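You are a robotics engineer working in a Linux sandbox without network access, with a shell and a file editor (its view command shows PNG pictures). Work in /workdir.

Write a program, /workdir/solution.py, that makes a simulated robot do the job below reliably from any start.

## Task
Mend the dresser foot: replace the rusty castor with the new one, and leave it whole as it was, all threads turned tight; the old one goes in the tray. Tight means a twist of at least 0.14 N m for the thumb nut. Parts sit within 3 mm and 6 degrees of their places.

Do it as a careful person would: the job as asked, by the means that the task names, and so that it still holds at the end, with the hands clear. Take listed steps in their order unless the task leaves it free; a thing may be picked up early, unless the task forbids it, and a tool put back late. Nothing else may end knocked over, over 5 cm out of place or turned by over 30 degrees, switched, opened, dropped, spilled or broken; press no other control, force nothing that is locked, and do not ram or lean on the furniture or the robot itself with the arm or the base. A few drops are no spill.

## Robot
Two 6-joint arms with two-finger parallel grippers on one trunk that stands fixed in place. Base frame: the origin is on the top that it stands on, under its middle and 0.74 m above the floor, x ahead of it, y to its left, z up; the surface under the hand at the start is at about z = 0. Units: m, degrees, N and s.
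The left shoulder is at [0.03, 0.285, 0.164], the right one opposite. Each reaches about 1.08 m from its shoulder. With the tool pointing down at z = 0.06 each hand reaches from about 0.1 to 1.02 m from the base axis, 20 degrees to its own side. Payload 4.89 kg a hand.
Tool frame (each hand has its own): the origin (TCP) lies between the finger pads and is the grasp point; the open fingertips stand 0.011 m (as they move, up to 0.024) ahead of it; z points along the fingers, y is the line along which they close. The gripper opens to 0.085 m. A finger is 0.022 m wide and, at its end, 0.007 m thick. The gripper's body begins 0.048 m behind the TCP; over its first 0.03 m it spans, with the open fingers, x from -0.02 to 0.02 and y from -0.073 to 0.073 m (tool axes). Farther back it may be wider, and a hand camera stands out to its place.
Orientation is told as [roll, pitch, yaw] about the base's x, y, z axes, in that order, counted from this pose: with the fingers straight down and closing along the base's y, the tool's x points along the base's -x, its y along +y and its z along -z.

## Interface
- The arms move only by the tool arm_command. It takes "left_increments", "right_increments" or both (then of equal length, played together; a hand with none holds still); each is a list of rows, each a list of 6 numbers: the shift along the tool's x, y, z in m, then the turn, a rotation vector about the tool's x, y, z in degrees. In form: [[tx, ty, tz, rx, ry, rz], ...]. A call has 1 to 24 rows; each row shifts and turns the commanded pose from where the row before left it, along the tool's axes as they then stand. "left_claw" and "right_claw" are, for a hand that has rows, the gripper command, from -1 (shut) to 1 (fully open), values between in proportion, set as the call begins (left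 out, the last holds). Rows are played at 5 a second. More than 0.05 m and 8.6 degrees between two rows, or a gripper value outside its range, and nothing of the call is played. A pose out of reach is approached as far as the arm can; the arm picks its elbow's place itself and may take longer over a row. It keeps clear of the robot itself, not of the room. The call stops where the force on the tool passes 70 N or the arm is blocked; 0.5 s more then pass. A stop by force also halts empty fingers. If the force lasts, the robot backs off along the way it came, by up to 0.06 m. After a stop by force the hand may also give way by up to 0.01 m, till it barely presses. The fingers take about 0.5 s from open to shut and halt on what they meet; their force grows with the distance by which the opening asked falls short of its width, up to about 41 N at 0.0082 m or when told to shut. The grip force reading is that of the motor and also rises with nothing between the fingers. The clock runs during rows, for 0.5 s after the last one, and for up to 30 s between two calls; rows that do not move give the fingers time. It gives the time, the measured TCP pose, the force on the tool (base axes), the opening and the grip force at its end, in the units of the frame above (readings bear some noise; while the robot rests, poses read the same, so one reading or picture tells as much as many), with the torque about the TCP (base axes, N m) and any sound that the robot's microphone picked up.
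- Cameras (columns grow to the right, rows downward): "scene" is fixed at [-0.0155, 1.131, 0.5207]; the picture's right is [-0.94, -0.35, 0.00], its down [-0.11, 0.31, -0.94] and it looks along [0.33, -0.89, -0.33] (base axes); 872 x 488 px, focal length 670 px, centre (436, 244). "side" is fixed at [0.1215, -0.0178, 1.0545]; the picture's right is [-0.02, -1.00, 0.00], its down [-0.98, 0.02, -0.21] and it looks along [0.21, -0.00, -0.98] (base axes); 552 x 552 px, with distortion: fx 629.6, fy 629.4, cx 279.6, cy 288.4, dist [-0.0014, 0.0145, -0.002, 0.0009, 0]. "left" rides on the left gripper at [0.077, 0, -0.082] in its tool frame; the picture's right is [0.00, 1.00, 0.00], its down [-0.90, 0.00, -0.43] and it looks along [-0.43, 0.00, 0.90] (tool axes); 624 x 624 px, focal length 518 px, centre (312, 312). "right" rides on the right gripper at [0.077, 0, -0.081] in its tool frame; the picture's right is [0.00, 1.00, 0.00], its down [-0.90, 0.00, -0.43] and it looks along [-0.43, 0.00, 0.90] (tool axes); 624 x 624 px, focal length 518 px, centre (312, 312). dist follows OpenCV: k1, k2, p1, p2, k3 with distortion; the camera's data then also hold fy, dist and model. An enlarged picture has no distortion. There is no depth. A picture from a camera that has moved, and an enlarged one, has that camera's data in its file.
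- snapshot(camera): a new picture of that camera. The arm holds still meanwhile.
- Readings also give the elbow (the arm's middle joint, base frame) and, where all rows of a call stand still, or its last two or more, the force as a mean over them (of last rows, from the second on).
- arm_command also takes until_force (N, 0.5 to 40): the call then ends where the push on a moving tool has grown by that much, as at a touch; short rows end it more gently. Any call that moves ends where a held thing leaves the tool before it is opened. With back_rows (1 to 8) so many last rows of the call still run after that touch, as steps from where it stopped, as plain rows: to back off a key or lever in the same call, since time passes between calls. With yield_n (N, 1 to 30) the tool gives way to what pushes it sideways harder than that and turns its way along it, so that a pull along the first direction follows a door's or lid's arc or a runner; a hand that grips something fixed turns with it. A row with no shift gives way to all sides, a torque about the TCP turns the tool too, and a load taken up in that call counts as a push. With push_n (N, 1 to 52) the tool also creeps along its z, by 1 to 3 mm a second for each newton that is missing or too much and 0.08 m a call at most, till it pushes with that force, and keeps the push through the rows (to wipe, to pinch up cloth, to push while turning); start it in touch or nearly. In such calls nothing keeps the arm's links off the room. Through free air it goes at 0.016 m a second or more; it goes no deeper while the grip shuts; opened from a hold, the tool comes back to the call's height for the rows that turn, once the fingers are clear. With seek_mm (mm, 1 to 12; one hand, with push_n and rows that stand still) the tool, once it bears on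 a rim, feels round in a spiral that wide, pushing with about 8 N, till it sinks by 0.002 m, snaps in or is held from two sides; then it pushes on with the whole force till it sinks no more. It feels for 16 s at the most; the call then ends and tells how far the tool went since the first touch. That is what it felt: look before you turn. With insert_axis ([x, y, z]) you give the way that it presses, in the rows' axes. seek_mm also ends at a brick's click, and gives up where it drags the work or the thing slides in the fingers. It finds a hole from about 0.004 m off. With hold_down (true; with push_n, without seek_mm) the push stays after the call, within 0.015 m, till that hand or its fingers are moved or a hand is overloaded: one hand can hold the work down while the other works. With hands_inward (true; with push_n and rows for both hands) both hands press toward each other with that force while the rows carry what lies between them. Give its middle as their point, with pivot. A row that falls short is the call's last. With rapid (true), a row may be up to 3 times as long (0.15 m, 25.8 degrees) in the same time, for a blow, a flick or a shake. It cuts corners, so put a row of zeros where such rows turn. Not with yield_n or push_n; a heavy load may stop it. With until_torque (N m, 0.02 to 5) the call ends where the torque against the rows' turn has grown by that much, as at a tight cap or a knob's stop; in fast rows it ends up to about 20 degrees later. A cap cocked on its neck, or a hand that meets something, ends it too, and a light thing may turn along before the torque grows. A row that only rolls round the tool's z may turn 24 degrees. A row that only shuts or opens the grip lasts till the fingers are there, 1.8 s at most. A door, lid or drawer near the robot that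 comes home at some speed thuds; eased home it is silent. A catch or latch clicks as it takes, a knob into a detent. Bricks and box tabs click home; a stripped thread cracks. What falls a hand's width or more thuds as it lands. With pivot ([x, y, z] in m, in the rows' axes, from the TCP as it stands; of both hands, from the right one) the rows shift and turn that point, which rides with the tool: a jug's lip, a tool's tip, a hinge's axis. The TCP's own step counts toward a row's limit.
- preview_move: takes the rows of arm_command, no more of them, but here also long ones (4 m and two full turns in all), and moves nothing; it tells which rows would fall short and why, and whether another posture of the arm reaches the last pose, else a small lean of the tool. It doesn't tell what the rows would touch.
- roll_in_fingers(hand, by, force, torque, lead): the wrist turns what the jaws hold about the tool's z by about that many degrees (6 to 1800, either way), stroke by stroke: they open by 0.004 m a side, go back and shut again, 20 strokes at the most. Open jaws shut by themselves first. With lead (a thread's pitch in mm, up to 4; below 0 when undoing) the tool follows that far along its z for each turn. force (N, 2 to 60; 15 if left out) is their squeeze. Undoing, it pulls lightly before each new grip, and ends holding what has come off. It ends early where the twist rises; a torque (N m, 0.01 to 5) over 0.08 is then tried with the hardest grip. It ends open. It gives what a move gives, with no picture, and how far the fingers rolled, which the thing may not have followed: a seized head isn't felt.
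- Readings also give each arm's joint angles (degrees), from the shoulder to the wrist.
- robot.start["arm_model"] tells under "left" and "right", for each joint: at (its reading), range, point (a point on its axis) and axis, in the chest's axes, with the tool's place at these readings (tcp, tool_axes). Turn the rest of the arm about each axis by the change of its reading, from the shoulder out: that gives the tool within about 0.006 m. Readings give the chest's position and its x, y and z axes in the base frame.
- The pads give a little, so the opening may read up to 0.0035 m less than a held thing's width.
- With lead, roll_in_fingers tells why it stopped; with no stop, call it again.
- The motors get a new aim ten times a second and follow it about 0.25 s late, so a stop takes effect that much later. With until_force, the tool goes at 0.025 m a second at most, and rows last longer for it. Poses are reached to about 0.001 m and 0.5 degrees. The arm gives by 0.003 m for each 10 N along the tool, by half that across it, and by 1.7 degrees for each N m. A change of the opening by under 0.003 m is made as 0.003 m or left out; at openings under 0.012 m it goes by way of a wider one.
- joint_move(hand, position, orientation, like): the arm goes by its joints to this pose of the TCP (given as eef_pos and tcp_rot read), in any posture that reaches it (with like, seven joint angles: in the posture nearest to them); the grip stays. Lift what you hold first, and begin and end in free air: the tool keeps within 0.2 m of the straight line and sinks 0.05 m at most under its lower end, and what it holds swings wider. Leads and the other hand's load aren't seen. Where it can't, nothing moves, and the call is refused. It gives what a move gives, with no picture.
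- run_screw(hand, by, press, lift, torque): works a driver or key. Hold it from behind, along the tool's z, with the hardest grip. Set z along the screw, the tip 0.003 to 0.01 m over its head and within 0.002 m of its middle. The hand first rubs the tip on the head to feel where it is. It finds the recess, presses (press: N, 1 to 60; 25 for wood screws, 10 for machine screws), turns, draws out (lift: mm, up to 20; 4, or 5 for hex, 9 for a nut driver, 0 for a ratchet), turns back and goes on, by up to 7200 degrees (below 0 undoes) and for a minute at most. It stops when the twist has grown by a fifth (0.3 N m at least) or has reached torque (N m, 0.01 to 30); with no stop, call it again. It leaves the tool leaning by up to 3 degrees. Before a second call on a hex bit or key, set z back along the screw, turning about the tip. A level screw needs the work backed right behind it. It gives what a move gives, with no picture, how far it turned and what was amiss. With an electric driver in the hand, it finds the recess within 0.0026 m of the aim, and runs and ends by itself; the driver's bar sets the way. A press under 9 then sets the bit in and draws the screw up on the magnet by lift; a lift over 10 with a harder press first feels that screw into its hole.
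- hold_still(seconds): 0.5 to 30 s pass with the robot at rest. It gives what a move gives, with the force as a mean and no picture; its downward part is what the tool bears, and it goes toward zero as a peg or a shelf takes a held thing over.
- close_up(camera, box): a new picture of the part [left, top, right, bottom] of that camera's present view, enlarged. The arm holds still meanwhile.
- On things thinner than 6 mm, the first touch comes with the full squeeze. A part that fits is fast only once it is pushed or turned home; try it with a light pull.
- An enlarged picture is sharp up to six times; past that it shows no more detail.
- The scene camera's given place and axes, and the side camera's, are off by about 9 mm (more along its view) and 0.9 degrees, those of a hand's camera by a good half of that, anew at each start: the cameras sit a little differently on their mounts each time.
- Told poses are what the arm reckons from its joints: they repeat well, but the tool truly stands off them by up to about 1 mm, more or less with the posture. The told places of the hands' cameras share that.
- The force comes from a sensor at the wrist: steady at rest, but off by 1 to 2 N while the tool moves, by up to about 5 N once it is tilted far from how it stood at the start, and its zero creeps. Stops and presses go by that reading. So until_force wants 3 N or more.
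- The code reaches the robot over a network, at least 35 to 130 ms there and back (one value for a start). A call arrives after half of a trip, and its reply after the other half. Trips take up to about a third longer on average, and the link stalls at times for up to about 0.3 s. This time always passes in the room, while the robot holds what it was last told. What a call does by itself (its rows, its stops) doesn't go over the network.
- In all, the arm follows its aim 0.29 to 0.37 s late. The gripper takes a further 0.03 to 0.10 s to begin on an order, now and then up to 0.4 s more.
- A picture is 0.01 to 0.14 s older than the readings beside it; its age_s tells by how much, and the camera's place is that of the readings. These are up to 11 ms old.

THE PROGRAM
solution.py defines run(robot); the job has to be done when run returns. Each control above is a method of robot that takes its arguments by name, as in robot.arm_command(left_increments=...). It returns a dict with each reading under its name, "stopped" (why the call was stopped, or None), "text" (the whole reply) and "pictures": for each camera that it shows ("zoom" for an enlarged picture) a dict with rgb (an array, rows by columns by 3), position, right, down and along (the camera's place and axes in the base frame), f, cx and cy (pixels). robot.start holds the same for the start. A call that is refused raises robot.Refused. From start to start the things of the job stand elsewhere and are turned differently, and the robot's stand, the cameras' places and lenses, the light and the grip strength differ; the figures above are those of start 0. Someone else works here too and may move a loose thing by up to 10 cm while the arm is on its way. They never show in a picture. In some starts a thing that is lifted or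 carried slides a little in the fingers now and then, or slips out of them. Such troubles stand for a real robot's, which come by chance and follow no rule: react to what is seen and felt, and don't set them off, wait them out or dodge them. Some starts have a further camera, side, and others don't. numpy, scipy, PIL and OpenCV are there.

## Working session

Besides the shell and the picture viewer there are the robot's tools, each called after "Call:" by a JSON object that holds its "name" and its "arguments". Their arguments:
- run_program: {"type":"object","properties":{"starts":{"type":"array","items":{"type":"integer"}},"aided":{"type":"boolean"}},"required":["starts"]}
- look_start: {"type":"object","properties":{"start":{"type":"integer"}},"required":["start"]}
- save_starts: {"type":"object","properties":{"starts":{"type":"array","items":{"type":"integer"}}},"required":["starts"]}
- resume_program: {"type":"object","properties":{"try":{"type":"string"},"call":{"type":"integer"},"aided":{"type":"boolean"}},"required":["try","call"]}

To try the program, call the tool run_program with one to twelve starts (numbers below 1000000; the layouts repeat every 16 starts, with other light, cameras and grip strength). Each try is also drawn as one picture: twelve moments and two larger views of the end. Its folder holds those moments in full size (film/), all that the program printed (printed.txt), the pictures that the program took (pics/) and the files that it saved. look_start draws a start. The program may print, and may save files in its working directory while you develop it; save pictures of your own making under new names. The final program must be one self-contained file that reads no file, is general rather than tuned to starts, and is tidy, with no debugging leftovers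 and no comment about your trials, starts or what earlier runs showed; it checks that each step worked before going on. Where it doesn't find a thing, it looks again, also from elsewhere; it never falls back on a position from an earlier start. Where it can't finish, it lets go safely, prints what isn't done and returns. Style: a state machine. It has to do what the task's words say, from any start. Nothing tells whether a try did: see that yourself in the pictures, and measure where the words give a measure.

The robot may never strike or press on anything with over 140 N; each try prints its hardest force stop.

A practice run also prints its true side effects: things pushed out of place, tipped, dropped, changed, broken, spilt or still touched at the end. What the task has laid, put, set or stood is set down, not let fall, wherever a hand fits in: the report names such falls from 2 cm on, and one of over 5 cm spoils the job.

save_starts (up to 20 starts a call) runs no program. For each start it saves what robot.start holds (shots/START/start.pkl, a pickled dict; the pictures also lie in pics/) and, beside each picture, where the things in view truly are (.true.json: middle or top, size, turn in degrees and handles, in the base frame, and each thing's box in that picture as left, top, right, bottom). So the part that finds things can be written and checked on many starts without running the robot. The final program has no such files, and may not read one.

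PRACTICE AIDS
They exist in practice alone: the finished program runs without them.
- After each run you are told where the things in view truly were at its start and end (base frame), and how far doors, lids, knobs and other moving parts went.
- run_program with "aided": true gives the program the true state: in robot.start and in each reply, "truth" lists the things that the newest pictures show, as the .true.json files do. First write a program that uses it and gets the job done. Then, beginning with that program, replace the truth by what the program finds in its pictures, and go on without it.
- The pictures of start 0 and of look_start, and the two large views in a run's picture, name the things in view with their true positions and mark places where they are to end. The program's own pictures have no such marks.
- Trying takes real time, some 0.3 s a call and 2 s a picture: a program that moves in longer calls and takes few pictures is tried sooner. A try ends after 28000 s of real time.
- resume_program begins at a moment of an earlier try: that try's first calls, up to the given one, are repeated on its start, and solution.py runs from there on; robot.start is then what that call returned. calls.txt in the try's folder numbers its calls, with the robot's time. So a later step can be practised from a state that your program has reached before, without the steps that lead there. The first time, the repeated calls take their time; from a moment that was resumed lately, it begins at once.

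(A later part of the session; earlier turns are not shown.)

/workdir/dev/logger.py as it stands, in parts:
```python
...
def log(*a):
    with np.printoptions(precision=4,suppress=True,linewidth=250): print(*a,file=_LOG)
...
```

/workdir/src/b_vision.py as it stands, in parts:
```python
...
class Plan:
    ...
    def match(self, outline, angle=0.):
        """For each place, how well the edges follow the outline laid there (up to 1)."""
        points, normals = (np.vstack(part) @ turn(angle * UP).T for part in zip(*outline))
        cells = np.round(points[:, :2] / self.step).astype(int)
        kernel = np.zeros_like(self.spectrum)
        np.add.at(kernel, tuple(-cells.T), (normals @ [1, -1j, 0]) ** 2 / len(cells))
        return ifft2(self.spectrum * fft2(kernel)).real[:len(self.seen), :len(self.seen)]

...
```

Call:
{"name": "run_program", "arguments": {"starts": [33,34,35,37,44,45,46,47,48,49,50,51], "aided": true}}

```text
start 33: the program ran to its end; ended at 1104 s after 627 calls; force stops 0; side effects: none; picture: runs/025_start33/film.png
truly, at the start (base frame, m): dresser foot middle [0.355, -0.047, 0.04], turned -83.0 degrees; new castor middle [0.266, -0.349, 0.014], turned 94.0 degrees; thumb nut middle [0.388, -0.052, 0.06], turned -83.0 degrees; thumb nut middle [0.299, -0.014, 0.06], turned -83.0 degrees; thumb nut middle [0.311, -0.11, 0.06], turned -83.0 degrees; rusty castor middle [0.347, -0.057, 0.054], turned -83.0 degrees; scrap tray top [0.259, 0.209, 0.013], turned -86.0 degrees; dresser foot leaflet middle [0.656, -0.059, 0.133], turned -87.0 degrees; rusty castor wheel middle [0.323, -0.06, 0.09], turned to -0.0 degrees (shut 0.0, open 360.0); rusty castor fork middle [0.332, -0.059, 0.067], turned to 0.0 degrees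 (shut 0.0, open 360.0); castor work board middle [0.332, -0.031, 0.005], turned -86.0 degrees; tray middle [0.259, 0.209, 0.023], turned -86.0 degrees; new castor wheel middle [0.29, -0.347, 0.05], turned to -0.0 degrees (shut 0.0, open 360.0); new castor fork middle [0.281, -0.348, 0.027], turned to -0.0 degrees (shut 0.0, open 360.0)
truly, at the end (base frame, m): dresser foot middle [0.353, -0.045, 0.04], turned -83.0 degrees; new castor middle [0.344, -0.055, 0.054], turned -83.0 degrees; thumb nut middle [0.386, -0.05, 0.06], turned -27.0 degrees; thumb nut middle [0.297, -0.012, 0.06], turned 4.0 degrees; thumb nut middle [0.308, -0.108, 0.06], turned -71.0 degrees; rusty castor middle [0.271, 0.211, 0.018], turned -83.0 degrees; scrap tray top [0.26, 0.209, 0.013], turned -86.0 degrees; rusty castor wheel middle [0.247, 0.208, 0.054], turned to -2.1 degrees (shut 0.0, open 360.0); rusty castor fork middle [0.256, 0.209, 0.031], turned to 1.1 degrees (shut 0.0, open 360.0); tray middle [0.26, 0.209, 0.023], turned -86.0 degrees; new castor wheel middle [0.32, -0.057, 0.09], turned to -0.2 degrees (shut 0.0, open 360.0); new castor fork middle [0.329, -0.057, 0.067], turned to -2.5 degrees (shut 0.0, open 360.0); castor work board middle [0.333, -0.032, 0.005], turned -86.0 degrees
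truly, parts that move: rusty castor wheel turns from 0 (shut) to 360 (open) degrees: -0 at the start, -2.1 to 0.1 on the way, -2.1 at the end; rusty castor fork turns from 0 (shut) to 360 (open) degrees: 0 at the start, 0 to 1.1 on the way, 1.1 at the end; new castor wheel turns from 0 (shut) to 360 (open) degrees: -0 at the start, -0.2 to -0 on the way, -0.2 at the end; new castor fork turns from 0 (shut) to 360 (open) degrees: -0 at the start, -3.2 to 0.3 on the way, -2.5 at the end
Done: the new castor is on, its nuts are tight and the old one is in the tray.

start 34: the program ran to its end; ended at 1095 s after 629 calls; force stops 0; side effects: none; picture: runs/025_start34/film.png
truly, at the start (base frame, m): dresser foot middle [0.341, -0.002, 0.04], turned -88.0 degrees; new castor middle [0.196, -0.285, 0.014], turned 107.0 degrees; thumb nut middle [0.373, -0.009, 0.06], turned -88.0 degrees; thumb nut middle [0.288, 0.036, 0.06], turned -88.0 degrees; thumb nut middle [0.291, -0.061, 0.06], turned -88.0 degrees; rusty castor middle [0.331, -0.011, 0.054], turned -88.0 degrees; scrap tray top [0.286, 0.234, 0.013], turned -91.0 degrees; dresser foot leaflet middle [0.628, 0.033, 0.133], turned -90.0 degrees; tray middle [0.286, 0.234, 0.023], turned -91.0 degrees; rusty castor wheel middle [0.307, -0.012, 0.09], turned to -0.0 degrees (shut 0.0, open 360.0); rusty castor fork middle [0.316, -0.012, 0.067], turned to 0.0 degrees (shut 0.0, open 360.0); castor work board middle [0.339, -0.012, 0.005], turned -91.0 degrees
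truly, at the end (base frame, m): dresser foot middle [0.338, -0.004, 0.04], turned -88.0 degrees; new castor middle [0.328, -0.014, 0.054], turned -88.0 degrees; thumb nut middle [0.37, -0.012, 0.06], turned -89.0 degrees; thumb nut middle [0.285, 0.034, 0.06], turned -7.0 degrees; thumb nut middle [0.287, -0.063, 0.06], turned -74.0 degrees; rusty castor middle [0.271, 0.232, 0.018], turned -92.0 degrees; scrap tray top [0.292, 0.235, 0.013], turned -91.0 degrees; rusty castor wheel middle [0.247, 0.233, 0.054], turned to -1.7 degrees (shut 0.0, open 360.0); rusty castor fork middle [0.256, 0.232, 0.031], turned to -0.8 degrees (shut 0.0, open 360.0); tray middle [0.292, 0.235, 0.023], turned -91.0 degrees; new castor wheel middle [0.304, -0.014, 0.09], turned to -2.1 degrees (shut 0.0, open 360.0); new castor fork middle [0.313, -0.014, 0.067], turned to -2.4 degrees (shut 0.0, open 360.0); castor work board middle [0.339, -0.012, 0.005], turned -91.0 degrees; dresser foot leaflet middle [0.628, 0.033, 0.133], turned -90.0 degrees
truly, parts that move: rusty castor wheel turns from 0 (shut) to 360 (open) degrees: -0 at the start, -2.2 to -0 on the way, -1.7 at the end; rusty castor fork turns from 0 (shut) to 360 (open) degrees: 0 at the start, -1 to 0 on the way, -0.8 at the end; new castor wheel turns from 0 (shut) to 360 (open) degrees: -0 at the start, -2.1 to 0.2 on the way, -2.1 at the end; new castor fork turns from 0 (shut) to 360 (open) degrees: 0 at the start, -3 to 1.1 on the way, -2.4 at the end
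Done: the new castor is on, its nuts are tight and the old one is in the tray.

start 35: the program ran to its end; ended at 1133 s after 704 calls; force stops 0; side effects: none; picture: runs/025_start35/film.png
truly, at the start (base frame, m): dresser foot middle [0.375, -0.1, 0.04], turned -81.0 degrees; new castor middle [0.179, -0.302, 0.014], turned 105.0 degrees; thumb nut middle [0.408, -0.104, 0.06], turned -81.0 degrees; thumb nut middle [0.318, -0.069, 0.06], turned -81.0 degrees; thumb nut middle [0.332, -0.165, 0.06], turned -81.0 degrees; rusty castor middle [0.366, -0.111, 0.054], turned -81.0 degrees; scrap tray top [0.267, 0.15, 0.013], turned -88.0 degrees; rusty castor wheel middle [0.343, -0.114, 0.09], turned to -0.0 degrees (shut 0.0, open 360.0); dresser foot leaflet middle [0.651, -0.081, 0.133], turned -87.0 degrees; rusty castor fork middle [0.352, -0.113, 0.067], turned to 0.0 degrees (shut 0.0, open 360.0); tray middle [0.267, 0.15, 0.023], turned -88.0 degrees; new castor wheel middle [0.202, -0.296, 0.05], turned to -0.0 degrees (shut 0.0, open 360.0); castor work board middle [0.332, -0.093, 0.005], turned -88.0 degrees; new castor fork middle [0.193, -0.298, 0.027], turned to -0.0 degrees (shut 0.0, open 360.0)
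truly, at the end (base frame, m): dresser foot middle [0.372, -0.098, 0.04], turned -82.0 degrees; new castor middle [0.364, -0.108, 0.054], turned -82.0 degrees; thumb nut middle [0.405, -0.102, 0.06], turned -35.0 degrees; thumb nut middle [0.315, -0.066, 0.06], turned 8.0 degrees; thumb nut middle [0.329, -0.162, 0.06], turned -81.0 degrees; rusty castor middle [0.278, 0.155, 0.018], turned -81.0 degrees; scrap tray top [0.268, 0.149, 0.013], turned -88.0 degrees; rusty castor wheel middle [0.254, 0.152, 0.054], turned to 0.1 degrees (shut 0.0, open 360.0); rusty castor fork middle [0.263, 0.153, 0.031], turned to 1.8 degrees (shut 0.0, open 360.0); tray middle [0.268, 0.149, 0.023], turned -88.0 degrees; new castor wheel middle [0.34, -0.111, 0.09], turned to -0.1 degrees (shut 0.0, open 360.0); new castor fork middle [0.349, -0.11, 0.067], turned to -2.9 degrees (shut 0.0, open 360.0); castor work board middle [0.332, -0.093, 0.005], turned -88.0 degrees
truly, parts that move: rusty castor wheel turns from 0 (shut) to 360 (open) degrees: -0 at the start, -0 to 0.1 on the way, 0.1 at the end; rusty castor fork turns from 0 (shut) to 360 (open) degrees: 0 at the start, 0 to 1.8 on the way, 1.8 at the end; new castor wheel turns from 0 (shut) to 360 (open) degrees: -0 at the start, -0.2 to -0 on the way, -0.1 at the end; new castor fork turns from 0 (shut) to 360 (open) degrees: -0 at the start, -3.3 to 0.3 on the way, -2.9 at the end
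Trouble in take_nut: there is nothing between the fingers.
Done: the new castor is on, its nuts are tight and the old one is in the tray.

start 37: the program ran to its end; ended at 1057 s after 628 calls; force stops 0; side effects: none; picture: runs/025_start37/film.png
truly, at the start (base frame, m): dresser foot middle [0.35, 0.027, 0.04], turned -86.0 degrees; new castor middle [0.209, -0.25, 0.014], turned 170.0 degrees; thumb nut middle [0.383, 0.02, 0.06], turned -86.0 degrees; thumb nut middle [0.295, 0.063, 0.06], turned -86.0 degrees; thumb nut middle [0.302, -0.034, 0.06], turned -86.0 degrees; rusty castor middle [0.341, 0.018, 0.054], turned -86.0 degrees; scrap tray top [0.28, 0.264, 0.013], turned -90.0 degrees; dresser foot leaflet middle [0.662, 0.003, 0.133], turned -91.0 degrees; rusty castor wheel middle [0.317, 0.016, 0.09], turned to -0.0 degrees (shut 0.0, open 360.0); rusty castor fork middle [0.326, 0.016, 0.067], turned to 0.0 degrees (shut 0.0, open 360.0); tray middle [0.28, 0.264, 0.023], turned -90.0 degrees; castor work board middle [0.334, 0.018, 0.005], turned -90.0 degrees
truly, at the end (base frame, m): dresser foot middle [0.347, 0.027, 0.04], turned -86.0 degrees; new castor middle [0.337, 0.017, 0.054], turned -87.0 degrees; thumb nut middle [0.38, 0.02, 0.06], turned -72.0 degrees; thumb nut middle [0.293, 0.063, 0.06], turned 1.0 degrees; thumb nut middle [0.299, -0.034, 0.06], turned -80.0 degrees; rusty castor middle [0.298, 0.263, 0.018], turned -86.0 degrees; scrap tray top [0.28, 0.263, 0.013], turned -90.0 degrees; rusty castor wheel middle [0.274, 0.261, 0.054], turned to -3.8 degrees (shut 0.0, open 360.0); rusty castor fork middle [0.283, 0.262, 0.031], turned to 0.6 degrees (shut 0.0, open 360.0); tray middle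 [0.28, 0.263, 0.023], turned -90.0 degrees; new castor wheel middle [0.313, 0.015, 0.09], turned to -0.7 degrees (shut 0.0, open 360.0); new castor fork middle [0.322, 0.016, 0.067], turned to 1.4 degrees (shut 0.0, open 360.0); castor work board middle [0.334, 0.018, 0.005], turned -90.0 degrees
truly, parts that move: rusty castor wheel turns from 0 (shut) to 360 (open) degrees: -0 at the start, -3.8 to -0 on the way, -3.8 at the end; rusty castor fork turns from 0 (shut) to 360 (open) degrees: 0 at the start, -0.3 to 0.6 on the way, 0.6 at the end; new castor wheel turns from 0 (shut) to 360 (open) degrees: -0 at the start, -0.8 to -0 on the way, -0.7 at the end; new castor fork turns from 0 (shut) to 360 (open) degrees: 0 at the start, 0 to 2.1 on the way, 1.4 at the end
Done: the new castor is on, its nuts are tight and the old one is in the tray.

start 44: the program ran to its end; ended at 1163 s after 668 calls; force stops 0; side effects: none; picture: runs/025_start44/film.png
truly, at the start (base frame, m): dresser foot middle [0.377, -0.006, 0.04], turned -88.0 degrees; new castor middle [0.225, -0.303, 0.014], turned 124.0 degrees; thumb nut middle [0.409, -0.013, 0.06], turned -88.0 degrees; thumb nut middle [0.323, 0.032, 0.06], turned -88.0 degrees; thumb nut middle [0.327, -0.065, 0.06], turned -88.0 degrees; rusty castor middle [0.367, -0.015, 0.054], turned -88.0 degrees; scrap tray top [0.302, 0.242, 0.013], turned -94.0 degrees; dresser foot leaflet middle [0.652, -0.039, 0.133], turned -90.0 degrees; tray middle [0.302, 0.242, 0.023], turned -94.0 degrees; rusty castor wheel middle [0.343, -0.016, 0.09], turned to -0.0 degrees (shut 0.0, open 360.0); rusty castor fork middle [0.352, -0.015, 0.067], turned to 0.0 degrees (shut 0.0, open 360.0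); new castor wheel middle [0.245, -0.29, 0.05], turned to -0.0 degrees (shut 0.0, open 360.0)
truly, at the end (base frame, m): dresser foot middle [0.373, -0.002, 0.04], turned -88.0 degrees; new castor middle [0.363, -0.012, 0.054], turned -88.0 degrees; thumb nut middle [0.405, -0.01, 0.06], turned 19.0 degrees; thumb nut middle [0.32, 0.035, 0.06], turned 0.0 degrees; thumb nut middle [0.323, -0.062, 0.06], turned 23.0 degrees; rusty castor middle [0.319, 0.245, 0.018], turned -88.0 degrees; scrap tray top [0.303, 0.242, 0.013], turned -94.0 degrees; rusty castor wheel middle [0.295, 0.244, 0.054], turned to 0.2 degrees (shut 0.0, open 360.0); rusty castor fork middle [0.304, 0.245, 0.031], turned to -0.1 degrees (shut 0.0, open 360.0); tray middle [0.303, 0.242, 0.023], turned -94.0 degrees; new castor wheel middle [0.339, -0.012, 0.09], turned to 0.8 degrees (shut 0.0, open 360.0); new castor fork middle [0.348, -0.012, 0.067], turned to -3.9 degrees (shut 0.0, open 360.0); castor work board middle [0.34, -0.006, 0.005], turned -94.0 degrees
truly, parts that move: rusty castor wheel turns from 0 (shut) to 360 (open) degrees: -0 at the start, -0 to 0.2 on the way, 0.2 at the end; rusty castor fork turns from 0 (shut) to 360 (open) degrees: 0 at the start, -0.2 to 0 on the way, -0.1 at the end; new castor wheel turns from 0 (shut) to 360 (open) degrees: -0 at the start, -0 to 0.9 on the way, 0.8 at the end; new castor fork turns from 0 (shut) to 360 (open) degrees: -0 at the start, -4.6 to -0 on the way, -3.9 at the end
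Trouble in take_nut: there is nothing between the fingers.
Done: the new castor is on, its nuts are tight and the old one is in the tray.

start 45: the program ran to its end; ended at 1044 s after 619 calls; force stops 0; side effects: none; picture: runs/025_start45/film.png
truly, at the start (base frame, m): dresser foot middle [0.395, 0.033, 0.04], turned -96.0 degrees; new castor middle [0.208, -0.185, 0.014], turned 70.0 degrees; thumb nut middle [0.426, 0.021, 0.06], turned -96.0 degrees; thumb nut middle [0.347, 0.078, 0.06], turned -96.0 degrees; thumb nut middle [0.337, -0.019, 0.06], turned -96.0 degrees; rusty castor middle [0.384, 0.026, 0.054], turned -96.0 degrees; scrap tray top [0.309, 0.285, 0.013], turned -91.0 degrees; dresser foot leaflet middle [0.655, 0.044, 0.133], turned -90.0 degrees; rusty castor wheel middle [0.36, 0.028, 0.09], turned to -0.0 degrees (shut 0.0, open 360.0); rusty castor fork middle [0.369, 0.027, 0.067], turned to 0.0 degrees (shut 0.0, open 360.0); tray middle [0.309, 0.285, 0.023], turned -91.0 degrees; castor work board middle [0.359, 0.039, 0.005], turned -91.0 degrees; new castor wheel middle [0.23, -0.193, 0.05], turned to -0.0 degrees (shut 0.0, open 360.0); new castor fork middle [0.222, -0.19, 0.027], turned to -0.0 degrees (shut 0.0, open 360.0)
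truly, at the end (base frame, m): dresser foot middle [0.395, 0.031, 0.04], turned -96.0 degrees; new castor middle [0.384, 0.023, 0.054], turned -96.0 degrees; thumb nut middle [0.425, 0.018, 0.06], turned -84.0 degrees; thumb nut middle [0.347, 0.075, 0.06], turned -11.0 degrees; thumb nut middle [0.337, -0.021, 0.06], turned -95.0 degrees; rusty castor middle [0.326, 0.282, 0.018], turned -95.0 degrees; scrap tray top [0.31, 0.284, 0.013], turned -91.0 degrees; rusty castor wheel middle [0.302, 0.284, 0.054], turned to -0.9 degrees (shut 0.0, open 360.0); rusty castor fork middle [0.311, 0.283, 0.031], turned to 0.7 degrees (shut 0.0, open 360.0); tray middle [0.31, 0.284, 0.023], turned -91.0 degrees; new castor wheel middle [0.36, 0.026, 0.09], turned to 2.9 degrees (shut 0.0, open 360.0); new castor fork middle [0.369, 0.024, 0.067], turned to -3.2 degrees (shut 0.0, open 360.0); castor work board middle [0.36, 0.038, 0.005], turned -91.0 degrees; dresser foot leaflet middle [0.655, 0.044, 0.133], turned -90.0 degrees
truly, parts that move: rusty castor wheel turns from 0 (shut) to 360 (open) degrees: -0 at the start, -0.9 to 0.1 on the way, -0.9 at the end; rusty castor fork turns from 0 (shut) to 360 (open) degrees: 0 at the start, 0 to 0.7 on the way, 0.7 at the end; new castor wheel turns from 0 (shut) to 360 (open) degrees: -0 at the start, -0 to 3 on the way, 2.9 at the end; new castor fork turns from 0 (shut) to 360 (open) degrees: -0 at the start, -4.3 to 1.2 on the way, -3.2 at the end
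Done: the new castor is on, its nuts are tight and the old one is in the tray.

start 46: the program ran to its end; ended at 1144 s after 634 calls; force stops 0; side effects: none; picture: runs/025_start46/film.png
truly, at the start (base frame, m): dresser foot middle [0.348, -0.023, 0.04], turned -87.0 degrees; new castor middle [0.283, -0.208, 0.014], turned -92.0 degrees; thumb nut middle [0.381, -0.03, 0.06], turned -87.0 degrees; thumb nut middle [0.294, 0.014, 0.06], turned -87.0 degrees; thumb nut middle [0.299, -0.083, 0.06], turned -87.0 degrees; rusty castor middle [0.339, -0.033, 0.054], turned -87.0 degrees; scrap tray top [0.295, 0.232, 0.013], turned -89.0 degrees; dresser foot leaflet middle [0.652, -0.034, 0.133], turned -91.0 degrees; tray middle [0.295, 0.232, 0.023], turned -89.0 degrees; rusty castor wheel middle [0.315, -0.034, 0.09], turned to -0.0 degrees (shut 0.0, open 360.0); rusty castor fork middle [0.324, -0.033, 0.067], turned to 0.0 degrees (shut 0.0, open 360.0); castor work board middle [0.355, -0.011, 0.005], turned -89.0 degrees
truly, at the end (base frame, m): dresser foot middle [0.345, -0.021, 0.04], turned -87.0 degrees; new castor middle [0.335, -0.03, 0.054], turned -87.0 degrees; thumb nut middle [0.377, -0.029, 0.06], turned -15.0 degrees; thumb nut middle [0.291, 0.016, 0.06], turned -2.0 degrees; thumb nut middle [0.296, -0.081, 0.06], turned -83.0 degrees; rusty castor middle [0.307, 0.232, 0.018], turned -87.0 degrees; scrap tray top [0.295, 0.232, 0.013], turned -89.0 degrees; rusty castor wheel middle [0.283, 0.231, 0.054], turned to -2.7 degrees (shut 0.0, open 360.0); rusty castor fork middle [0.292, 0.231, 0.031], turned to -1.6 degrees (shut 0.0, open 360.0); tray middle [0.295, 0.232, 0.023], turned -89.0 degrees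; new castor wheel middle [0.311, -0.032, 0.09], turned to -0.3 degrees (shut 0.0, open 360.0); new castor fork middle [0.321, -0.031, 0.067], turned to -0.0 degrees (shut 0.0, open 360.0); castor work board middle [0.356, -0.012, 0.005], turned -89.0 degrees
truly, parts that move: rusty castor wheel turns from 0 (shut) to 360 (open) degrees: -0 at the start, -2.7 to -0 on the way, -2.7 at the end; rusty castor fork turns from 0 (shut) to 360 (open) degrees: 0 at the start, -1.6 to 0 on the way, -1.6 at the end; new castor wheel turns from 0 (shut) to 360 (open) degrees: -0 at the start, -0.3 to 0.3 on the way, -0.3 at the end; new castor fork turns from 0 (shut) to 360 (open) degrees: 0 at the start, -0.5 to 0.7 on the way, -0 at the end
Done: the new castor is on, its nuts are tight and the old one is in the tray.

start 47: the program ran to its end; ended at 1077 s after 628 calls; force stops 0; side effects: none; picture: runs/025_start47/film.png
truly, at the start (base frame, m): dresser foot middle [0.426, 0.095, 0.04], turned -92.0 degrees; new castor middle [0.287, -0.086, 0.014], turned -9.0 degrees; thumb nut middle [0.457, 0.085, 0.06], turned -92.0 degrees; thumb nut middle [0.375, 0.136, 0.06], turned -92.0 degrees; thumb nut middle [0.372, 0.04, 0.06], turned -92.0 degrees; rusty castor middle [0.415, 0.087, 0.054], turned -92.0 degrees; scrap tray top [0.314, 0.344, 0.013], turned -92.0 degrees; dresser foot leaflet middle [0.668, 0.128, 0.133], turned -91.0 degrees; rusty castor wheel middle [0.391, 0.087, 0.09], turned to -0.0 degrees (shut 0.0, open 360.0); rusty castor fork middle [0.401, 0.087, 0.067], turned to 0.0 degrees (shut 0.0, open 360.0); tray middle [0.314, 0.344, 0.023], turned -92.0 degrees; new castor wheel middle [0.283, -0.109,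 0.05], turned to 0.0 degrees (shut 0.0, open 360.0); castor work board middle [0.361, 0.097, 0.005], turned -92.0 degrees; new castor fork middle [0.285, -0.1, 0.027], turned to 0.0 degrees (shut 0.0, open 360.0)
truly, at the end (base frame, m): dresser foot middle [0.424, 0.098, 0.04], turned -92.0 degrees; new castor middle [0.414, 0.089, 0.054], turned -92.0 degrees; thumb nut middle [0.456, 0.088, 0.06], turned -83.0 degrees; thumb nut middle [0.374, 0.14, 0.06], turned -21.0 degrees; thumb nut middle [0.37, 0.043, 0.06], turned -101.0 degrees; rusty castor middle [0.323, 0.347, 0.018], turned -92.0 degrees; scrap tray top [0.315, 0.344, 0.013], turned -92.0 degrees; rusty castor wheel middle [0.299, 0.348, 0.054], turned to -1.9 degrees (shut 0.0, open 360.0); rusty castor fork middle [0.308, 0.348, 0.031], turned to 0.0 degrees (shut 0.0, open 360.0); tray middle [0.315, 0.344, 0.023], turned -92.0 degrees; new castor wheel middle [0.39, 0.091, 0.09], turned to 1.9 degrees (shut 0.0, open 360.0); new castor fork middle [0.399, 0.09, 0.067], turned to -0.3 degrees (shut 0.0, open 360.0); castor work board middle [0.361, 0.097, 0.005], turned -92.0 degrees; dresser foot leaflet middle [0.668, 0.128, 0.133], turned -91.0 degrees
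truly, parts that move: rusty castor wheel turns from 0 (shut) to 360 (open) degrees: -0 at the start, -1.9 to -0 on the way, -1.9 at the end; rusty castor fork turns from 0 (shut) to 360 (open) degrees: 0 at the start, -0.6 to 0 on the way, 0 at the end; new castor wheel turns from 0 (shut) to 360 (open) degrees: 0 at the start, 0 to 1.9 on the way, 1.9 at the end; new castor fork turns from 0 (shut) to 360 (open) degrees: 0 at the start, -0.7 to 0.5 on the way, -0.3 at the end
Done: the new castor is on, its nuts are tight and the old one is in the tray.

start 48: the program ran to its end; ended at 1110 s after 630 calls; force stops 0; side effects: none; picture: runs/025_start48/film.png
truly, at the start (base frame, m): dresser foot middle [0.359, 0.004, 0.04], turned -68.0 degrees; new castor middle [0.213, -0.276, 0.014], turned -32.0 degrees; thumb nut middle [0.392, 0.008, 0.06], turned -68.0 degrees; thumb nut middle [0.296, 0.022, 0.06], turned -68.0 degrees; thumb nut middle [0.332, -0.068, 0.06], turned -68.0 degrees; rusty castor middle [0.353, -0.008, 0.054], turned -68.0 degrees; scrap tray top [0.274, 0.241, 0.013], turned -88.0 degrees; dresser foot leaflet middle [0.652, -0.135, 0.133], turned -87.0 degrees; rusty castor wheel middle [0.331, -0.017, 0.09], turned to -0.0 degrees (shut 0.0, open 360.0); rusty castor fork middle [0.339, -0.013, 0.067], turned to 0.0 degrees (shut 0.0, open 360.0); tray middle [0.274, 0.241, 0.023], turned -88.0 degrees
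truly, at the end (base frame, m): dresser foot middle [0.358, 0.006, 0.04], turned -69.0 degrees; new castor middle [0.352, -0.006, 0.054], turned -69.0 degrees; thumb nut middle [0.391, 0.009, 0.06], turned 1.0 degrees; thumb nut middle [0.295, 0.024, 0.06], turned 17.0 degrees; thumb nut middle [0.33, -0.066, 0.06], turned -66.0 degrees; rusty castor middle [0.285, 0.244, 0.018], turned -68.0 degrees; scrap tray top [0.275, 0.24, 0.013], turned -88.0 degrees; rusty castor wheel middle [0.263, 0.235, 0.054], turned to -0.7 degrees (shut 0.0, open 360.0); rusty castor fork middle [0.271, 0.239, 0.031], turned to -0.7 degrees (shut 0.0, open 360.0); tray middle [0.275, 0.24, 0.023], turned -88.0 degrees; new castor wheel middle [0.33, -0.015, 0.09], turned to 0.6 degrees (shut 0.0, open 360.0); new castor fork middle [0.338, -0.011, 0.067], turned to 2.6 degrees (shut 0.0, open 360.0); castor work board middle [0.338, -0.003, 0.005], turned -88.0 degrees
truly, parts that move: rusty castor wheel turns from 0 (shut) to 360 (open) degrees: -0 at the start, -0.7 to -0 on the way, -0.7 at the end; rusty castor fork turns from 0 (shut) to 360 (open) degrees: 0 at the start, -0.7 to 0 on the way, -0.7 at the end; new castor wheel turns from 0 (shut) to 360 (open) degrees: 0 at the start, 0 to 0.8 on the way, 0.6 at the end; new castor fork turns from 0 (shut) to 360 (open) degrees: -0 at the start, -0 to 2.6 on the way, 2.6 at the end
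Done: the new castor is on, its nuts are tight and the old one is in the tray.

start 49: the program ran to its end; ended at 1126 s after 634 calls; force stops 0; side effects: none; picture: runs/025_start49/film.png
truly, at the start (base frame, m): dresser foot middle [0.355, -0.047, 0.04], turned -83.0 degrees; new castor middle [0.266, -0.349, 0.014], turned 94.0 degrees; thumb nut middle [0.388, -0.052, 0.06], turned -83.0 degrees; thumb nut middle [0.299, -0.014, 0.06], turned -83.0 degrees; thumb nut middle [0.311, -0.11, 0.06], turned -83.0 degrees; rusty castor middle [0.347, -0.057, 0.054], turned -83.0 degrees; scrap tray top [0.259, 0.209, 0.013], turned -86.0 degrees; dresser foot leaflet middle [0.656, -0.059, 0.133], turned -87.0 degrees; rusty castor wheel middle [0.323, -0.06, 0.09], turned to -0.0 degrees (shut 0.0, open 360.0); rusty castor fork middle [0.332, -0.059, 0.067], turned to 0.0 degrees (shut 0.0, open 360.0); castor work board middle [0.332, -0.031, 0.005], turned -86.0 degrees; new castor wheel middle [0.29, -0.347, 0.05], turned to -0.0 degrees (shut 0.0, open 360.0)
truly, at the end (base frame, m): dresser foot middle [0.354, -0.044, 0.04], turned -84.0 degrees; new castor middle [0.344, -0.054, 0.054], turned -84.0 degrees; thumb nut middle [0.386, -0.05, 0.06], turned -78.0 degrees; thumb nut middle [0.298, -0.01, 0.06], turned 2.0 degrees; thumb nut middle [0.308, -0.106, 0.06], turned -89.0 degrees; rusty castor middle [0.276, 0.213, 0.018], turned -83.0 degrees; scrap tray top [0.26, 0.209, 0.013], turned -86.0 degrees; rusty castor wheel middle [0.252, 0.21, 0.054], turned to -4.2 degrees (shut 0.0, open 360.0); rusty castor fork middle [0.261, 0.211, 0.031], turned to -0.3 degrees (shut 0.0, open 360.0); tray middle [0.26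, 0.209, 0.023], turned -86.0 degrees; new castor wheel middle [0.32, -0.055, 0.09], turned to 0.1 degrees (shut 0.0, open 360.0); new castor fork middle [0.329, -0.055, 0.067], turned to -4.4 degrees (shut 0.0, open 360.0); castor work board middle [0.332, -0.031, 0.005], turned -86.0 degrees
truly, parts that move: rusty castor wheel turns from 0 (shut) to 360 (open) degrees: -0 at the start, -4.2 to -0 on the way, -4.2 at the end; rusty castor fork turns from 0 (shut) to 360 (open) degrees: 0 at the start, -0.5 to 0 on the way, -0.3 at the end; new castor wheel turns from 0 (shut) to 360 (open) degrees: -0 at the start, -0.1 to 0.4 on the way, 0.1 at the end; new castor fork turns from 0 (shut) to 360 (open) degrees: -0 at the start, -4.4 to -0 on the way, -4.4 at the end
Done: the new castor is on, its nuts are tight and the old one is in the tray.

start 50: the program ran to its end; ended at 1043 s after 622 calls; force stops 0; side effects: none; picture: runs/025_start50/film.png
truly, at the start (base frame, m): dresser foot middle [0.341, -0.002, 0.04], turned -88.0 degrees; new castor middle [0.196, -0.285, 0.014], turned 107.0 degrees; thumb nut middle [0.373, -0.009, 0.06], turned -88.0 degrees; thumb nut middle [0.288, 0.036, 0.06], turned -88.0 degrees; thumb nut middle [0.291, -0.061, 0.06], turned -88.0 degrees; rusty castor middle [0.331, -0.011, 0.054], turned -88.0 degrees; scrap tray top [0.286, 0.234, 0.013], turned -91.0 degrees; dresser foot leaflet middle [0.628, 0.033, 0.133], turned -90.0 degrees; tray middle [0.286, 0.234, 0.023], turned -91.0 degrees; rusty castor wheel middle [0.307, -0.012, 0.09], turned to -0.0 degrees (shut 0.0, open 360.0); rusty castor fork middle [0.316, -0.012, 0.067], turned to 0.0 degrees (shut 0.0, open 360.0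); castor work board middle [0.339, -0.012, 0.005], turned -91.0 degrees
truly, at the end (base frame, m): dresser foot middle [0.342, -0.002, 0.04], turned -88.0 degrees; new castor middle [0.332, -0.011, 0.054], turned -88.0 degrees; thumb nut middle [0.374, -0.01, 0.06], turned -56.0 degrees; thumb nut middle [0.288, 0.036, 0.06], turned -1.0 degrees; thumb nut middle [0.291, -0.061, 0.06], turned -82.0 degrees; rusty castor middle [0.3, 0.23, 0.018], turned -87.0 degrees; scrap tray top [0.287, 0.233, 0.013], turned -91.0 degrees; rusty castor wheel middle [0.276, 0.229, 0.054], turned to 0.1 degrees (shut 0.0, open 360.0); rusty castor fork middle [0.285, 0.229, 0.031], turned to -0.3 degrees (shut 0.0, open 360.0); tray middle [0.287, 0.233, 0.023], turned -91.0 degrees; new castor wheel middle [0.308, -0.011, 0.09], turned to -0.1 degrees (shut 0.0, open 360.0); new castor fork middle [0.317, -0.011, 0.067], turned to -4.4 degrees (shut 0.0, open 360.0); castor work board middle [0.339, -0.012, 0.005], turned -91.0 degrees; dresser foot leaflet middle [0.628, 0.033, 0.133], turned -90.0 degrees
truly, parts that move: rusty castor wheel turns from 0 (shut) to 360 (open) degrees: -0 at the start, -0 to 0.1 on the way, 0.1 at the end; rusty castor fork turns from 0 (shut) to 360 (open) degrees: 0 at the start, -0.3 to 0.1 on the way, -0.3 at the end; new castor wheel turns from 0 (shut) to 360 (open) degrees: -0 at the start, -0.1 to 0.6 on the way, -0.1 at the end; new castor fork turns from 0 (shut) to 360 (open) degrees: 0 at the start, -5.9 to 0 on the way, -4.4 at the end
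Done: the new castor is on, its nuts are tight and the old one is in the tray.

start 51: the program ran to its end; ended at 1129 s after 625 calls; force stops 0; side effects: none; picture: runs/025_start51/film.png
truly, at the start (base frame, m): dresser foot middle [0.375, -0.1, 0.04], turned -81.0 degrees; new castor middle [0.179, -0.302, 0.014], turned 105.0 degrees; thumb nut middle [0.408, -0.104, 0.06], turned -81.0 degrees; thumb nut middle [0.318, -0.069, 0.06], turned -81.0 degrees; thumb nut middle [0.332, -0.165, 0.06], turned -81.0 degrees; rusty castor middle [0.366, -0.111, 0.054], turned -81.0 degrees; scrap tray top [0.267, 0.15, 0.013], turned -88.0 degrees; dresser foot leaflet middle [0.651, -0.081, 0.133], turned -87.0 degrees; rusty castor wheel middle [0.343, -0.114, 0.09], turned to -0.0 degrees (shut 0.0, open 360.0); rusty castor fork middle [0.352, -0.113, 0.067], turned to 0.0 degrees (shut 0.0, open 360.0); new castor wheel middle [0.202, -0.296, 0.05], turned to -0.0 degrees (shut 0.0, open 360.0); new castor fork middle [0.193, -0.298, 0.027], turned to -0.0 degrees (shut 0.0, open 360.0); castor work board middle [0.332, -0.093, 0.005], turned -88.0 degrees; tray middle [0.267, 0.15, 0.023], turned -88.0 degrees
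truly, at the end (base frame, m): dresser foot middle [0.373, -0.097, 0.04], turned -82.0 degrees; new castor middle [0.364, -0.107, 0.054], turned -82.0 degrees; thumb nut middle [0.406, -0.102, 0.06], turned -68.0 degrees; thumb nut middle [0.316, -0.065, 0.06], turned -15.0 degrees; thumb nut middle [0.329, -0.161, 0.06], turned -81.0 degrees; rusty castor middle [0.283, 0.149, 0.018], turned -82.0 degrees; scrap tray top [0.268, 0.149, 0.013], turned -88.0 degrees; rusty castor wheel middle [0.259, 0.145, 0.054], turned to -1.3 degrees (shut 0.0, open 360.0); rusty castor fork middle [0.268, 0.147, 0.031], turned to -0.5 degrees (shut 0.0, open 360.0); tray middle [0.268, 0.149, 0.023], turned -88.0 degrees; new castor wheel middle [0.34, -0.11, 0.09], turned to -3.5 degrees (shut 0.0, open 360.0); new castor fork middle [0.349, -0.109, 0.067], turned to -1.2 degrees (shut 0.0, open 360.0); castor work board middle [0.332, -0.093, 0.005], turned -88.0 degrees
truly, parts that move: rusty castor wheel turns from 0 (shut) to 360 (open) degrees: -0 at the start, -1.3 to -0 on the way, -1.3 at the end; rusty castor fork turns from 0 (shut) to 360 (open) degrees: 0 at the start, -1.5 to 0 on the way, -0.5 at the end; new castor wheel turns from 0 (shut) to 360 (open) degrees: -0 at the start, -3.7 to -0 on the way, -3.5 at the end; new castor fork turns from 0 (shut) to 360 (open) degrees: -0 at the start, -2.9 to 0.5 on the way, -1.2 at the end
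Done: the new castor is on, its nuts are tight and the old one is in the tray.
```

```bash
cd /workdir; for s in 33 34 35 37 44 45 46 47 48 49 50 51; do f=runs/025_start$s/log.txt; echo "$s $(grep -h SURVEY $f | sed 's/.*\] //') | $(grep -h '^HOME' $f | cut -d' ' -f2 | tr '\n' ' ')| $(grep -h '^TWIST' $f | cut -d' ' -f2| tr '\n' ' ') | $(grep -h '^NUT HELD' $f | python3 -c "
import sys,re
print([[round(float(x),1) for x in re.findall(r'-?\d+\.\d*',l)[:2]] for l in sys.stdin])") align $(grep -c ALIGN $f)"; done; k=$(awk '/^#/{k=$1} /STATE put_in_tray/{print substr(k,2); exit}' runs/025_start34/log.txt);  python3 dev/dg.py runs/025_start34/log.txt $((k-10)) $((k+26)) -t -c | grep -v "AXIS\|COLLAR\|SECTOR\|WAY\|FORK" | cut -c1-200
```

```text
33 7.1 0.26 15 | 0.3 0.4 -0.2 | 0.25 0.24 0.24  | [[0.4, -0.6], [-0.1, -0.3], [-0.2, 0.2]] align 4
34 2.1 0.29 15 | -0.7 -0.1 -0.4 | 0.43 0.25 0.26  | [[-1.0, 0.6], [-0.1, 0.3], [-1.0, 1.3]] align 3
35 9.1 0.15 15 | 0.1 0.5 -0.3 | 0.25 0.25 0.24  | [[-0.4, 0.6], [0.4, 0.6], [-0.6, 0.6]] align 3
37 4.1 0.19 15 | 0.4 0.8 0.7 | 0.24 0.26 0.38  | [[-1.1, 0.3], [-0.3, -0.6], [0.6, -0.4]] align 4
44 2.3 0.35 15 | -0.8 -0.1 -0.2 | 0.23 0.23 0.23  | [[0.3, 0.1], [-0.1, 0.2], [0.2, -0.3]] align 2
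45 -5.5 0.3 15 | 1.1 1.0 1.4 | 0.25 0.26 0.23  | [[-0.1, -0.2], [-0.4, -0.6], [0.0, -0.5]] align 3
46 3.1 0.24 15 | -0.4 0.6 -0.3 | 0.25 0.24 0.24  | [[0.7, -0.4], [0.5, 0.3], [0.2, -0.4]] align 4
47 -1.8 0.22 15 | -0.3 0.3 -0.4 | 0.29 0.24 0.24  | [[0.1, -0.1], [0.3, 0.6], [0.6, -0.3]] align 3
48 22.0 0.16 15 | 0.1 0.3 0.9 | 0.24 0.24 0.24  | [[0.2, -0.1], [0.6, 0.3], [0.6, -0.7]] align 3
49 6.8 0.42 15 | 0.9 0.7 0.5 | 0.25 0.24 0.24  | [[0.2, -0.2], [0.0, -0.4], [-0.0, 0.0]] align 4
50 2.4 0.28 15 | -0.4 -0.1 -0.3 | 0.26 0.23 0.23  | [[-1.6, 0.5], [0.1, 0.1], [-0.4, 0.3]] align 2
51 8.9 0.2 15 | -0.5 0.2 0.1 | 0.48 0.25 0.24  | [[-0.8, -0.3], [0.8, 0.2], [-0.4, -0.1]] align 2
#248 t442.9 L6r claw: 1.0 0.2893 0.2283 0.3013 -0.3 25.6 -0.2 F -0.4 -0.7 -0.6 T 0.08 -0.05 -0.08 g 0.0851 0.0 
#249 t443.9 L1r  0.2894 0.2281 0.3013 0.0 25.7 -0.2 F -0.34 -0.63 -0.39 T 0.07 -0.04 -0.06 g 0.0851 0.0 
  TRAY [0.2861 0.2319 0.013 ] 0.96
  GRASP [1.6799 0. 0. ] 0.0 0.0
#252 t446.4 L7r claw: 0.176 0.309 -0.0112 0.1563 0.2 0.3 1.5 F -0.4 0.2 -0.3 T -0.05 -0.09 0.02 g 0.0504 0.0 
#253 t447.3 L1r  0.309 -0.0113 0.151 0.0 0.2 1.5 F -0.1 -0.2 0.0 T 0.03 -0.07 -0.01 g 0.0504 0.0 
#254 t448.3 L1r  0.309 -0.0113 0.1512 0.0 0.2 1.5 F -0.1 0.0 0.09 T 0.0 -0.08 0.0 g 0.0504 0.0 
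  PLATE 0.75 0.79 [-0.0005 0.0003 -0.0007] [-0.4469 -0.0912 0.0092]
#256 t451.5 L11r until_force: 5.0 0.3089 -0.011 0.0967 0.0 -0.3 1.5 F -0.1 -0.1 -0.2 T 0.0 -0.05 -0.02 g 0.0504 0.0 
#257 t453.0 L3r claw: -0.718 0.3088 -0.011 0.0968 0.0 -0.3 1.5 F -0.18 0.41 0.57 T -0.02 0.0 0.0 g 0.0248 40.8 
#258 t455.4 L8r until_force: 10.0 0.3084 -0.0105 0.1317 0.0 -0.3 1.5 F -0.3 0.2 -3.3 T -0.02 -0.06 -0.02 g 0.0248 40.7 
@258 STATE put_in_tray
#259 t456.3 L1r until_force: 4.0 0.3084 -0.0105 0.1315 0.0 -0.3 1.5 F -0.2 0.0 -3.1 T 0.0 -0.06 -0.02 g 0.0248 40.6 
#260 t461.9 L24r until_force: 4.0 0.2938 0.1092 0.1313 0.0 -0.3 1.5 F -0.2 0.1 -2.9 T -0.01 -0.08 0.0 g 0.0248 40.8 
#261 t467.4 L24r until_force: 4.0 0.281 0.2287 0.1317 0.0 -0.3 1.5 F 0.2 -0.4 -2.8 T 0.07 0.0 0.02 g 0.0248 40.6 
#262 t468.4 L1r until_force: 4.0 0.2804 0.234 0.1308 0.0 -0.3 1.5 F -0.5 -0.5 -2.8 T 0.06 -0.09 0.0 g 0.0248 41.0 
#263 t469.3 L1r  0.2805 0.234 0.1309 0.0 -0.3 1.5 F -0.42 -0.39 -2.81 T 0.05 -0.09 0.01 g 0.0248 40.7 
   T#264 rusty castor [0.3, 0.235, 0.082] -88.0 tilt2
  PLATE 0.46 0.8 [-0.0016 0.0004 -0.0058] [0.4621 2.4625 0.2919]
  TRAY NOW [0.0015 0.0015 0. ] 0.46
#265 t472.3 L7r until_force: 4.0 0.2785 0.2348 0.0985 -0.4 -3.0 1.5 F -0.2 0.1 -2.4 T 0.0 -0.03 0.02 g 0.0248 40.7 
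#266 t475.6 L15r until_force: 4.0 0.2788 0.2351 0.0663 -0.3 -2.9 1.5 F 0.4 0.3 -1.8 T -0.03 0.03 0.02 g 0.0248 40.3 row 13 : FORCE
  TOUCH -0.0
#267 t477.1 L3r claw: 0.176 0.2788 0.2351 0.0663 -0.3 -2.9 1.5 F -0.1 0.33 0.02 T -0.05 -0.04 0.04 g 0.0504 0.0 
@267 STATE check_tray
#268 t478.2 L2r  0.2783 0.2351 0.1546 -0.3 -3.0 1.5 F 0.2 0.3 -0.9 T -0.04 -0.03 0.01 g 0.0504 0.1 
#270 t480.1 L5r claw: 1.0 0.3186 0.2342 0.2654 0.0 25.2 0.2 F -0.6 -0.5 -0.7 T 0.05 -0.06 -0.05 g 0.0851 0.0 
#271 t481.0 L1r  0.3186 0.2342 0.2656 0.0 25.3 0.3 F -0.77 -0.48 -0.56 T 0.05 -0.09 -0.05 g 0.0851 0.2 
   T#272 rusty castor [0.3, 0.236, 0.018] -88.0
#274 t485.2 L16r claw: 1.0 0.2847 0.304 0.2381 -0.2 -0.2 -90.0 F 0.6 -0.2 -0.5 T 0.04 0.05 0.02 g 0.0851 0.1 
#275 t486.2 L1r  0.285 0.3045 0.2374 -0.2 -0.1 -89.9 F -0.05 -0.46 -0.35 T 0.07 -0.05 0.01 g 0.0851 0.0 
  LOOSE 0.77 [0.286 0.2349 0.0158] [-0.6076 -0.0186 2.0468] 0.6
#278 t499.8 L16r claw: 1.0 0.3197 0.2351 0.1682 0.1 25.6 0.3 F -0.5 0.3 -0.6 T -0.07 -0.07 0.01 g 0.0851 0.0 
#279 t500.7 L1r  0.3199 0.2351 0.1683 0.0 25.5 0.2 F -0.59 0.14 -0.39 T -0.04 -0.08 0.0 g 0.0851 0.0 
  PLATE 0.76 0.65 [0.0001 0. 0.0001] [0.6627 0.1493 -0.0097]
  CASTOR [0.2861 0.2349 0.0129] 2.0 -179.5 0.0
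#281 t501.9 L1r  0.3199 0.2351 0.1683 0.0 25.5 0.2 F -0.58 0.13 -0.39 T -0.01 -0.09 -0.01 g 0.0851 0.1 
  IN TRAY [0.0015 -0.0015 0.0001] 0.69
@282 STATE choose
#284 t504.2 L6r claw: 1.0 0.3478 -0.0111 0.2216 0.2 25.8 -0.2 F -0.4 -0.4 -0.6 T 0.03 -0.07 -0.03 g 0.0851 0.0 
```

```bash
cd /workdir; for s in 35 44; do k=$(awk '/^#/{k=$1} /TROUBLE/{print substr(k,2); exit}' runs/025_start$s/log.txt); echo == $s;  python3 dev/dg.py runs/025_start$s/log.txt $((k-4)) $((k+1)) -t -c | grep -v "AXIS\|COLLAR\|SECTOR\|WAY\|FORK" | cut -c1-170;  python3 dev/dg.py runs/025_start$s/log.txt $((k+2)) $((k+85)) -t | grep -v "AXIS\|COLLAR\|SECTOR\|WAY\|FORK\|WOOD\|PLATE\|FOOT\|choose" | cut -c1-130; done
```

```text
== 35
#430 t712.7 L1r  0.4226 -0.1511 0.0914 0.2 0.1 7.0 F 0.0 0.6 0.0 T -0.06 0.02 -0.01 g 0.0363 0.2 
#431 t714.0 L3r until_force: 5.0 0.4227 -0.1514 0.0784 0.2 0.1 7.0 F 0.1 0.7 0.4 T -0.08 0.04 -0.01 g 0.0363 0.1 
#432 t715.4 L3r claw: -0.718 0.4227 -0.1514 0.0784 0.3 -0.4 7.0 F -0.02 0.73 0.23 T -0.07 0.02 -0.01 g 0.0248 33.5 
#433 t717.1 L5r until_force: 5.0 0.4226 -0.1512 0.0996 0.3 -0.4 7.0 F 0.0 0.3 -0.9 T -0.03 0.01 -0.05 g 0.0248 34.1 
#434 t720.2 L11r until_force: 3.0 0.4055 -0.1034 0.1002 -0.2 -0.5 7.0 F -0.4 0.2 -0.1 T -0.01 -0.04 -0.02 g 0.0116 0.0 row 11 : the held thing left the tool
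@434 TROUBLE take_nut there is nothing between the fingers
@434 STATE recover
@434 STATE let_go
#435 t721.6 L3r claw: np.float64(-0.153) 0.4055 -0.1034 0.1002 -0.2 -0.5 7.0 F -0.38 0.29 0.02 T -0.02 -0.04 -0.03 g 0.0363 0.0 
   T#440 nut [0.406, -0.103, 0.067] -120.0
@440 STATE find_stray_nut
  FALLEN 0.94 [0.4049 -0.1037 0.062 ] [0. 0. 1.] 1487 731
@448 STATE undo_nut
  NUT [-0.0349 0.1948 0. ]
  PULL held -5.46 0.0 0.1
  PULL held -5.32 0.0 0.0
  PULL held -5.69 0.0 0.0
  PULL held -5.7 0.0 0.0
  PULL held -5.6 0.0 0.0
  PULL held -5.83 0.0 0.0
  PULL held -5.66 0.0 0.0
  PULL free -0.66 0.0
@493 STATE lay_nut
  TOUCH 2.1
   T#503 nut [0.423, -0.15, 0.057] -86.0; tray [0.267, 0.149, 0.023] -88.0
@503 STATE take_nut
  NUT [-0.1396 -0.5148 0. ]
   T#515 nut [0.405, -0.102, 0.078] -40.0
  NUT HELD [0.4117 0.595 0. ]
  TOUCH -0.4
@517 STATE start_nut
== 44
#524 t906.2 L1r  0.3725 -0.0734 0.0905 0.3 0.1 -99.0 F -0.6 -1.1 0.9 T 0.16 -0.1 0.01 g 0.0359 0.0 
#525 t907.6 L3r until_force: 5.0 0.3723 -0.0732 0.0785 0.2 0.1 -99.0 F -0.5 -0.4 0.4 T 0.06 -0.09 0.02 g 0.0359 0.0 
#526 t909.2 L3r claw: -0.718 0.3724 -0.0734 0.0787 0.1 0.4 -99.0 F -1.05 -0.01 2.51 T 0.11 -0.09 0.01 g 0.0243 40.6 
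#527 t911.0 L5r until_force: 5.0 0.3723 -0.0733 0.0995 0.1 0.4 -99.0 F -0.8 -0.6 -0.7 T 0.09 -0.12 0.0 g 0.0243 40.7 
#528 t913.5 L10r until_force: 3.0 0.3252 -0.0622 0.1007 -0.2 0.0 -99.0 F -0.3 -0.7 -0.3 T 0.11 -0.06 0.0 g 0.0119 0.0 row 10 : the held thing left the tool
@528 TROUBLE take_nut there is nothing between the fingers
@528 STATE recover
@528 STATE let_go
#529 t915.0 L3r claw: np.float64(-0.153) 0.3251 -0.0622 0.1006 -0.2 0.0 -99.0 F -0.09 -0.68 -0.19 T 0.12 -0.01 0.01 g 0.0359 0.1 
   T#534 nut [0.347, -0.078, 0.061] -136.0 tilt90
@534 STATE find_stray_nut
  FALLEN 0.97 [0.3488 -0.0782 0.062 ] [0.77 -0.64 0. ] 722 1188
@542 STATE fetch_nut
  ROOMIEST [0.3537 -0.0823 0.0794] [-220. -20. 0.] 3.0 0 [62.0]
  ROOMIEST [0.3651 -0.0882 0.0697] [-120. 62. 0.] 2.0 0 []
  TOUCH 1.6
   T#562 nut [0.373, -0.076, 0.057] -7.0
@562 STATE take_nut
  NUT [-0.4238 -0.2311 0. ]
   T#574 nut [0.325, -0.063, 0.078] 33.0
  NUT HELD [0.1684 -0.2745 0. ]
  TOUCH -0.7
@576 STATE start_nut
  PULL held -5.69 0.0 0.1
@583 STATE do_up_nut
   T#588 dresser foot [0.374, -0.003, 0.04] -87.0; nut [0.406, -0.01, 0.06] 20.0; nut [0.324, -0.063, 0.067] -57.0
  NUT [-0.8305 0.3909 0. ]
```

```bash
cd /workdir; cat > /tmp/gaps.py <<'E'
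import re,glob,collections
res=[]
for f in sorted(glob.glob('/workdir/runs/0*/log.txt')):
    if int(f.split('/')[-2][:3]) not in (15,16,17,18,19,22,25): continue
    st=None; seq=[]; 
    for l in open(f):
        if l.startswith('STATE'):
            if seq and st in('take_nut','lay_nut','pick_up_nut'): res.append((f.split('/')[-2],st,seq))
            st=l.split()[1]; seq=[]
        m=re.match(r'#(\d+) .* g (\S+) (\S+) ?(.*)',l)
        if m and (float(m[3])>10 or 'left the tool' in m[4]): seq.append((int(m[1]),float(m[2])*1e3,'left' in m[4] and 'held thing' in m[4]))
c=collections.Counter()
for name,st,seq in res:
    lost=any(s[2] for s in seq); c[(st,round(seq[0][1]*2)/2,lost)]+=1
    if lost: print(name,st,[(s[0],round(s[1],1)) for s in seq])
for k in sorted(c): print(k,c[k])
E
python3 /tmp/gaps.py
```

```text
015_start0 lay_nut [(231, 23.1), (232, 23.1), (233, 12.0)]
015_start19 lay_nut [(162, 24.6), (163, 24.6), (164, 11.7)]
015_start19 lay_nut [(180, 11.7)]
016_start3 lay_nut [(238, 23.1), (239, 23.1), (240, 12.3)]
018_start6 lay_nut [(230, 23.1), (231, 23.1), (232, 12.1)]
019_start21 lay_nut [(167, 23.2), (168, 23.2), (169, 12.0)]
025_start35 take_nut [(432, 24.8), (433, 24.8), (434, 11.6)]
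025_start44 take_nut [(526, 24.3), (527, 24.3), (528, 11.9)]
('lay_nut', 11.5, True) 1
('lay_nut', 23.0, False) 216
('lay_nut', 23.0, True) 4
('lay_nut', 23.5, False) 6
('lay_nut', 24.0, False) 2
('lay_nut', 24.5, False) 29
('lay_nut', 24.5, True) 1
('lay_nut', 25.0, False) 58
('lay_nut', 26.5, False) 1
('take_nut', 23.0, False) 114
('take_nut', 23.5, False) 2
('take_nut', 24.0, False) 2
('take_nut', 24.5, False) 32
('take_nut', 24.5, True) 1
('take_nut', 25.0, False) 64
('take_nut', 25.0, True) 1
```

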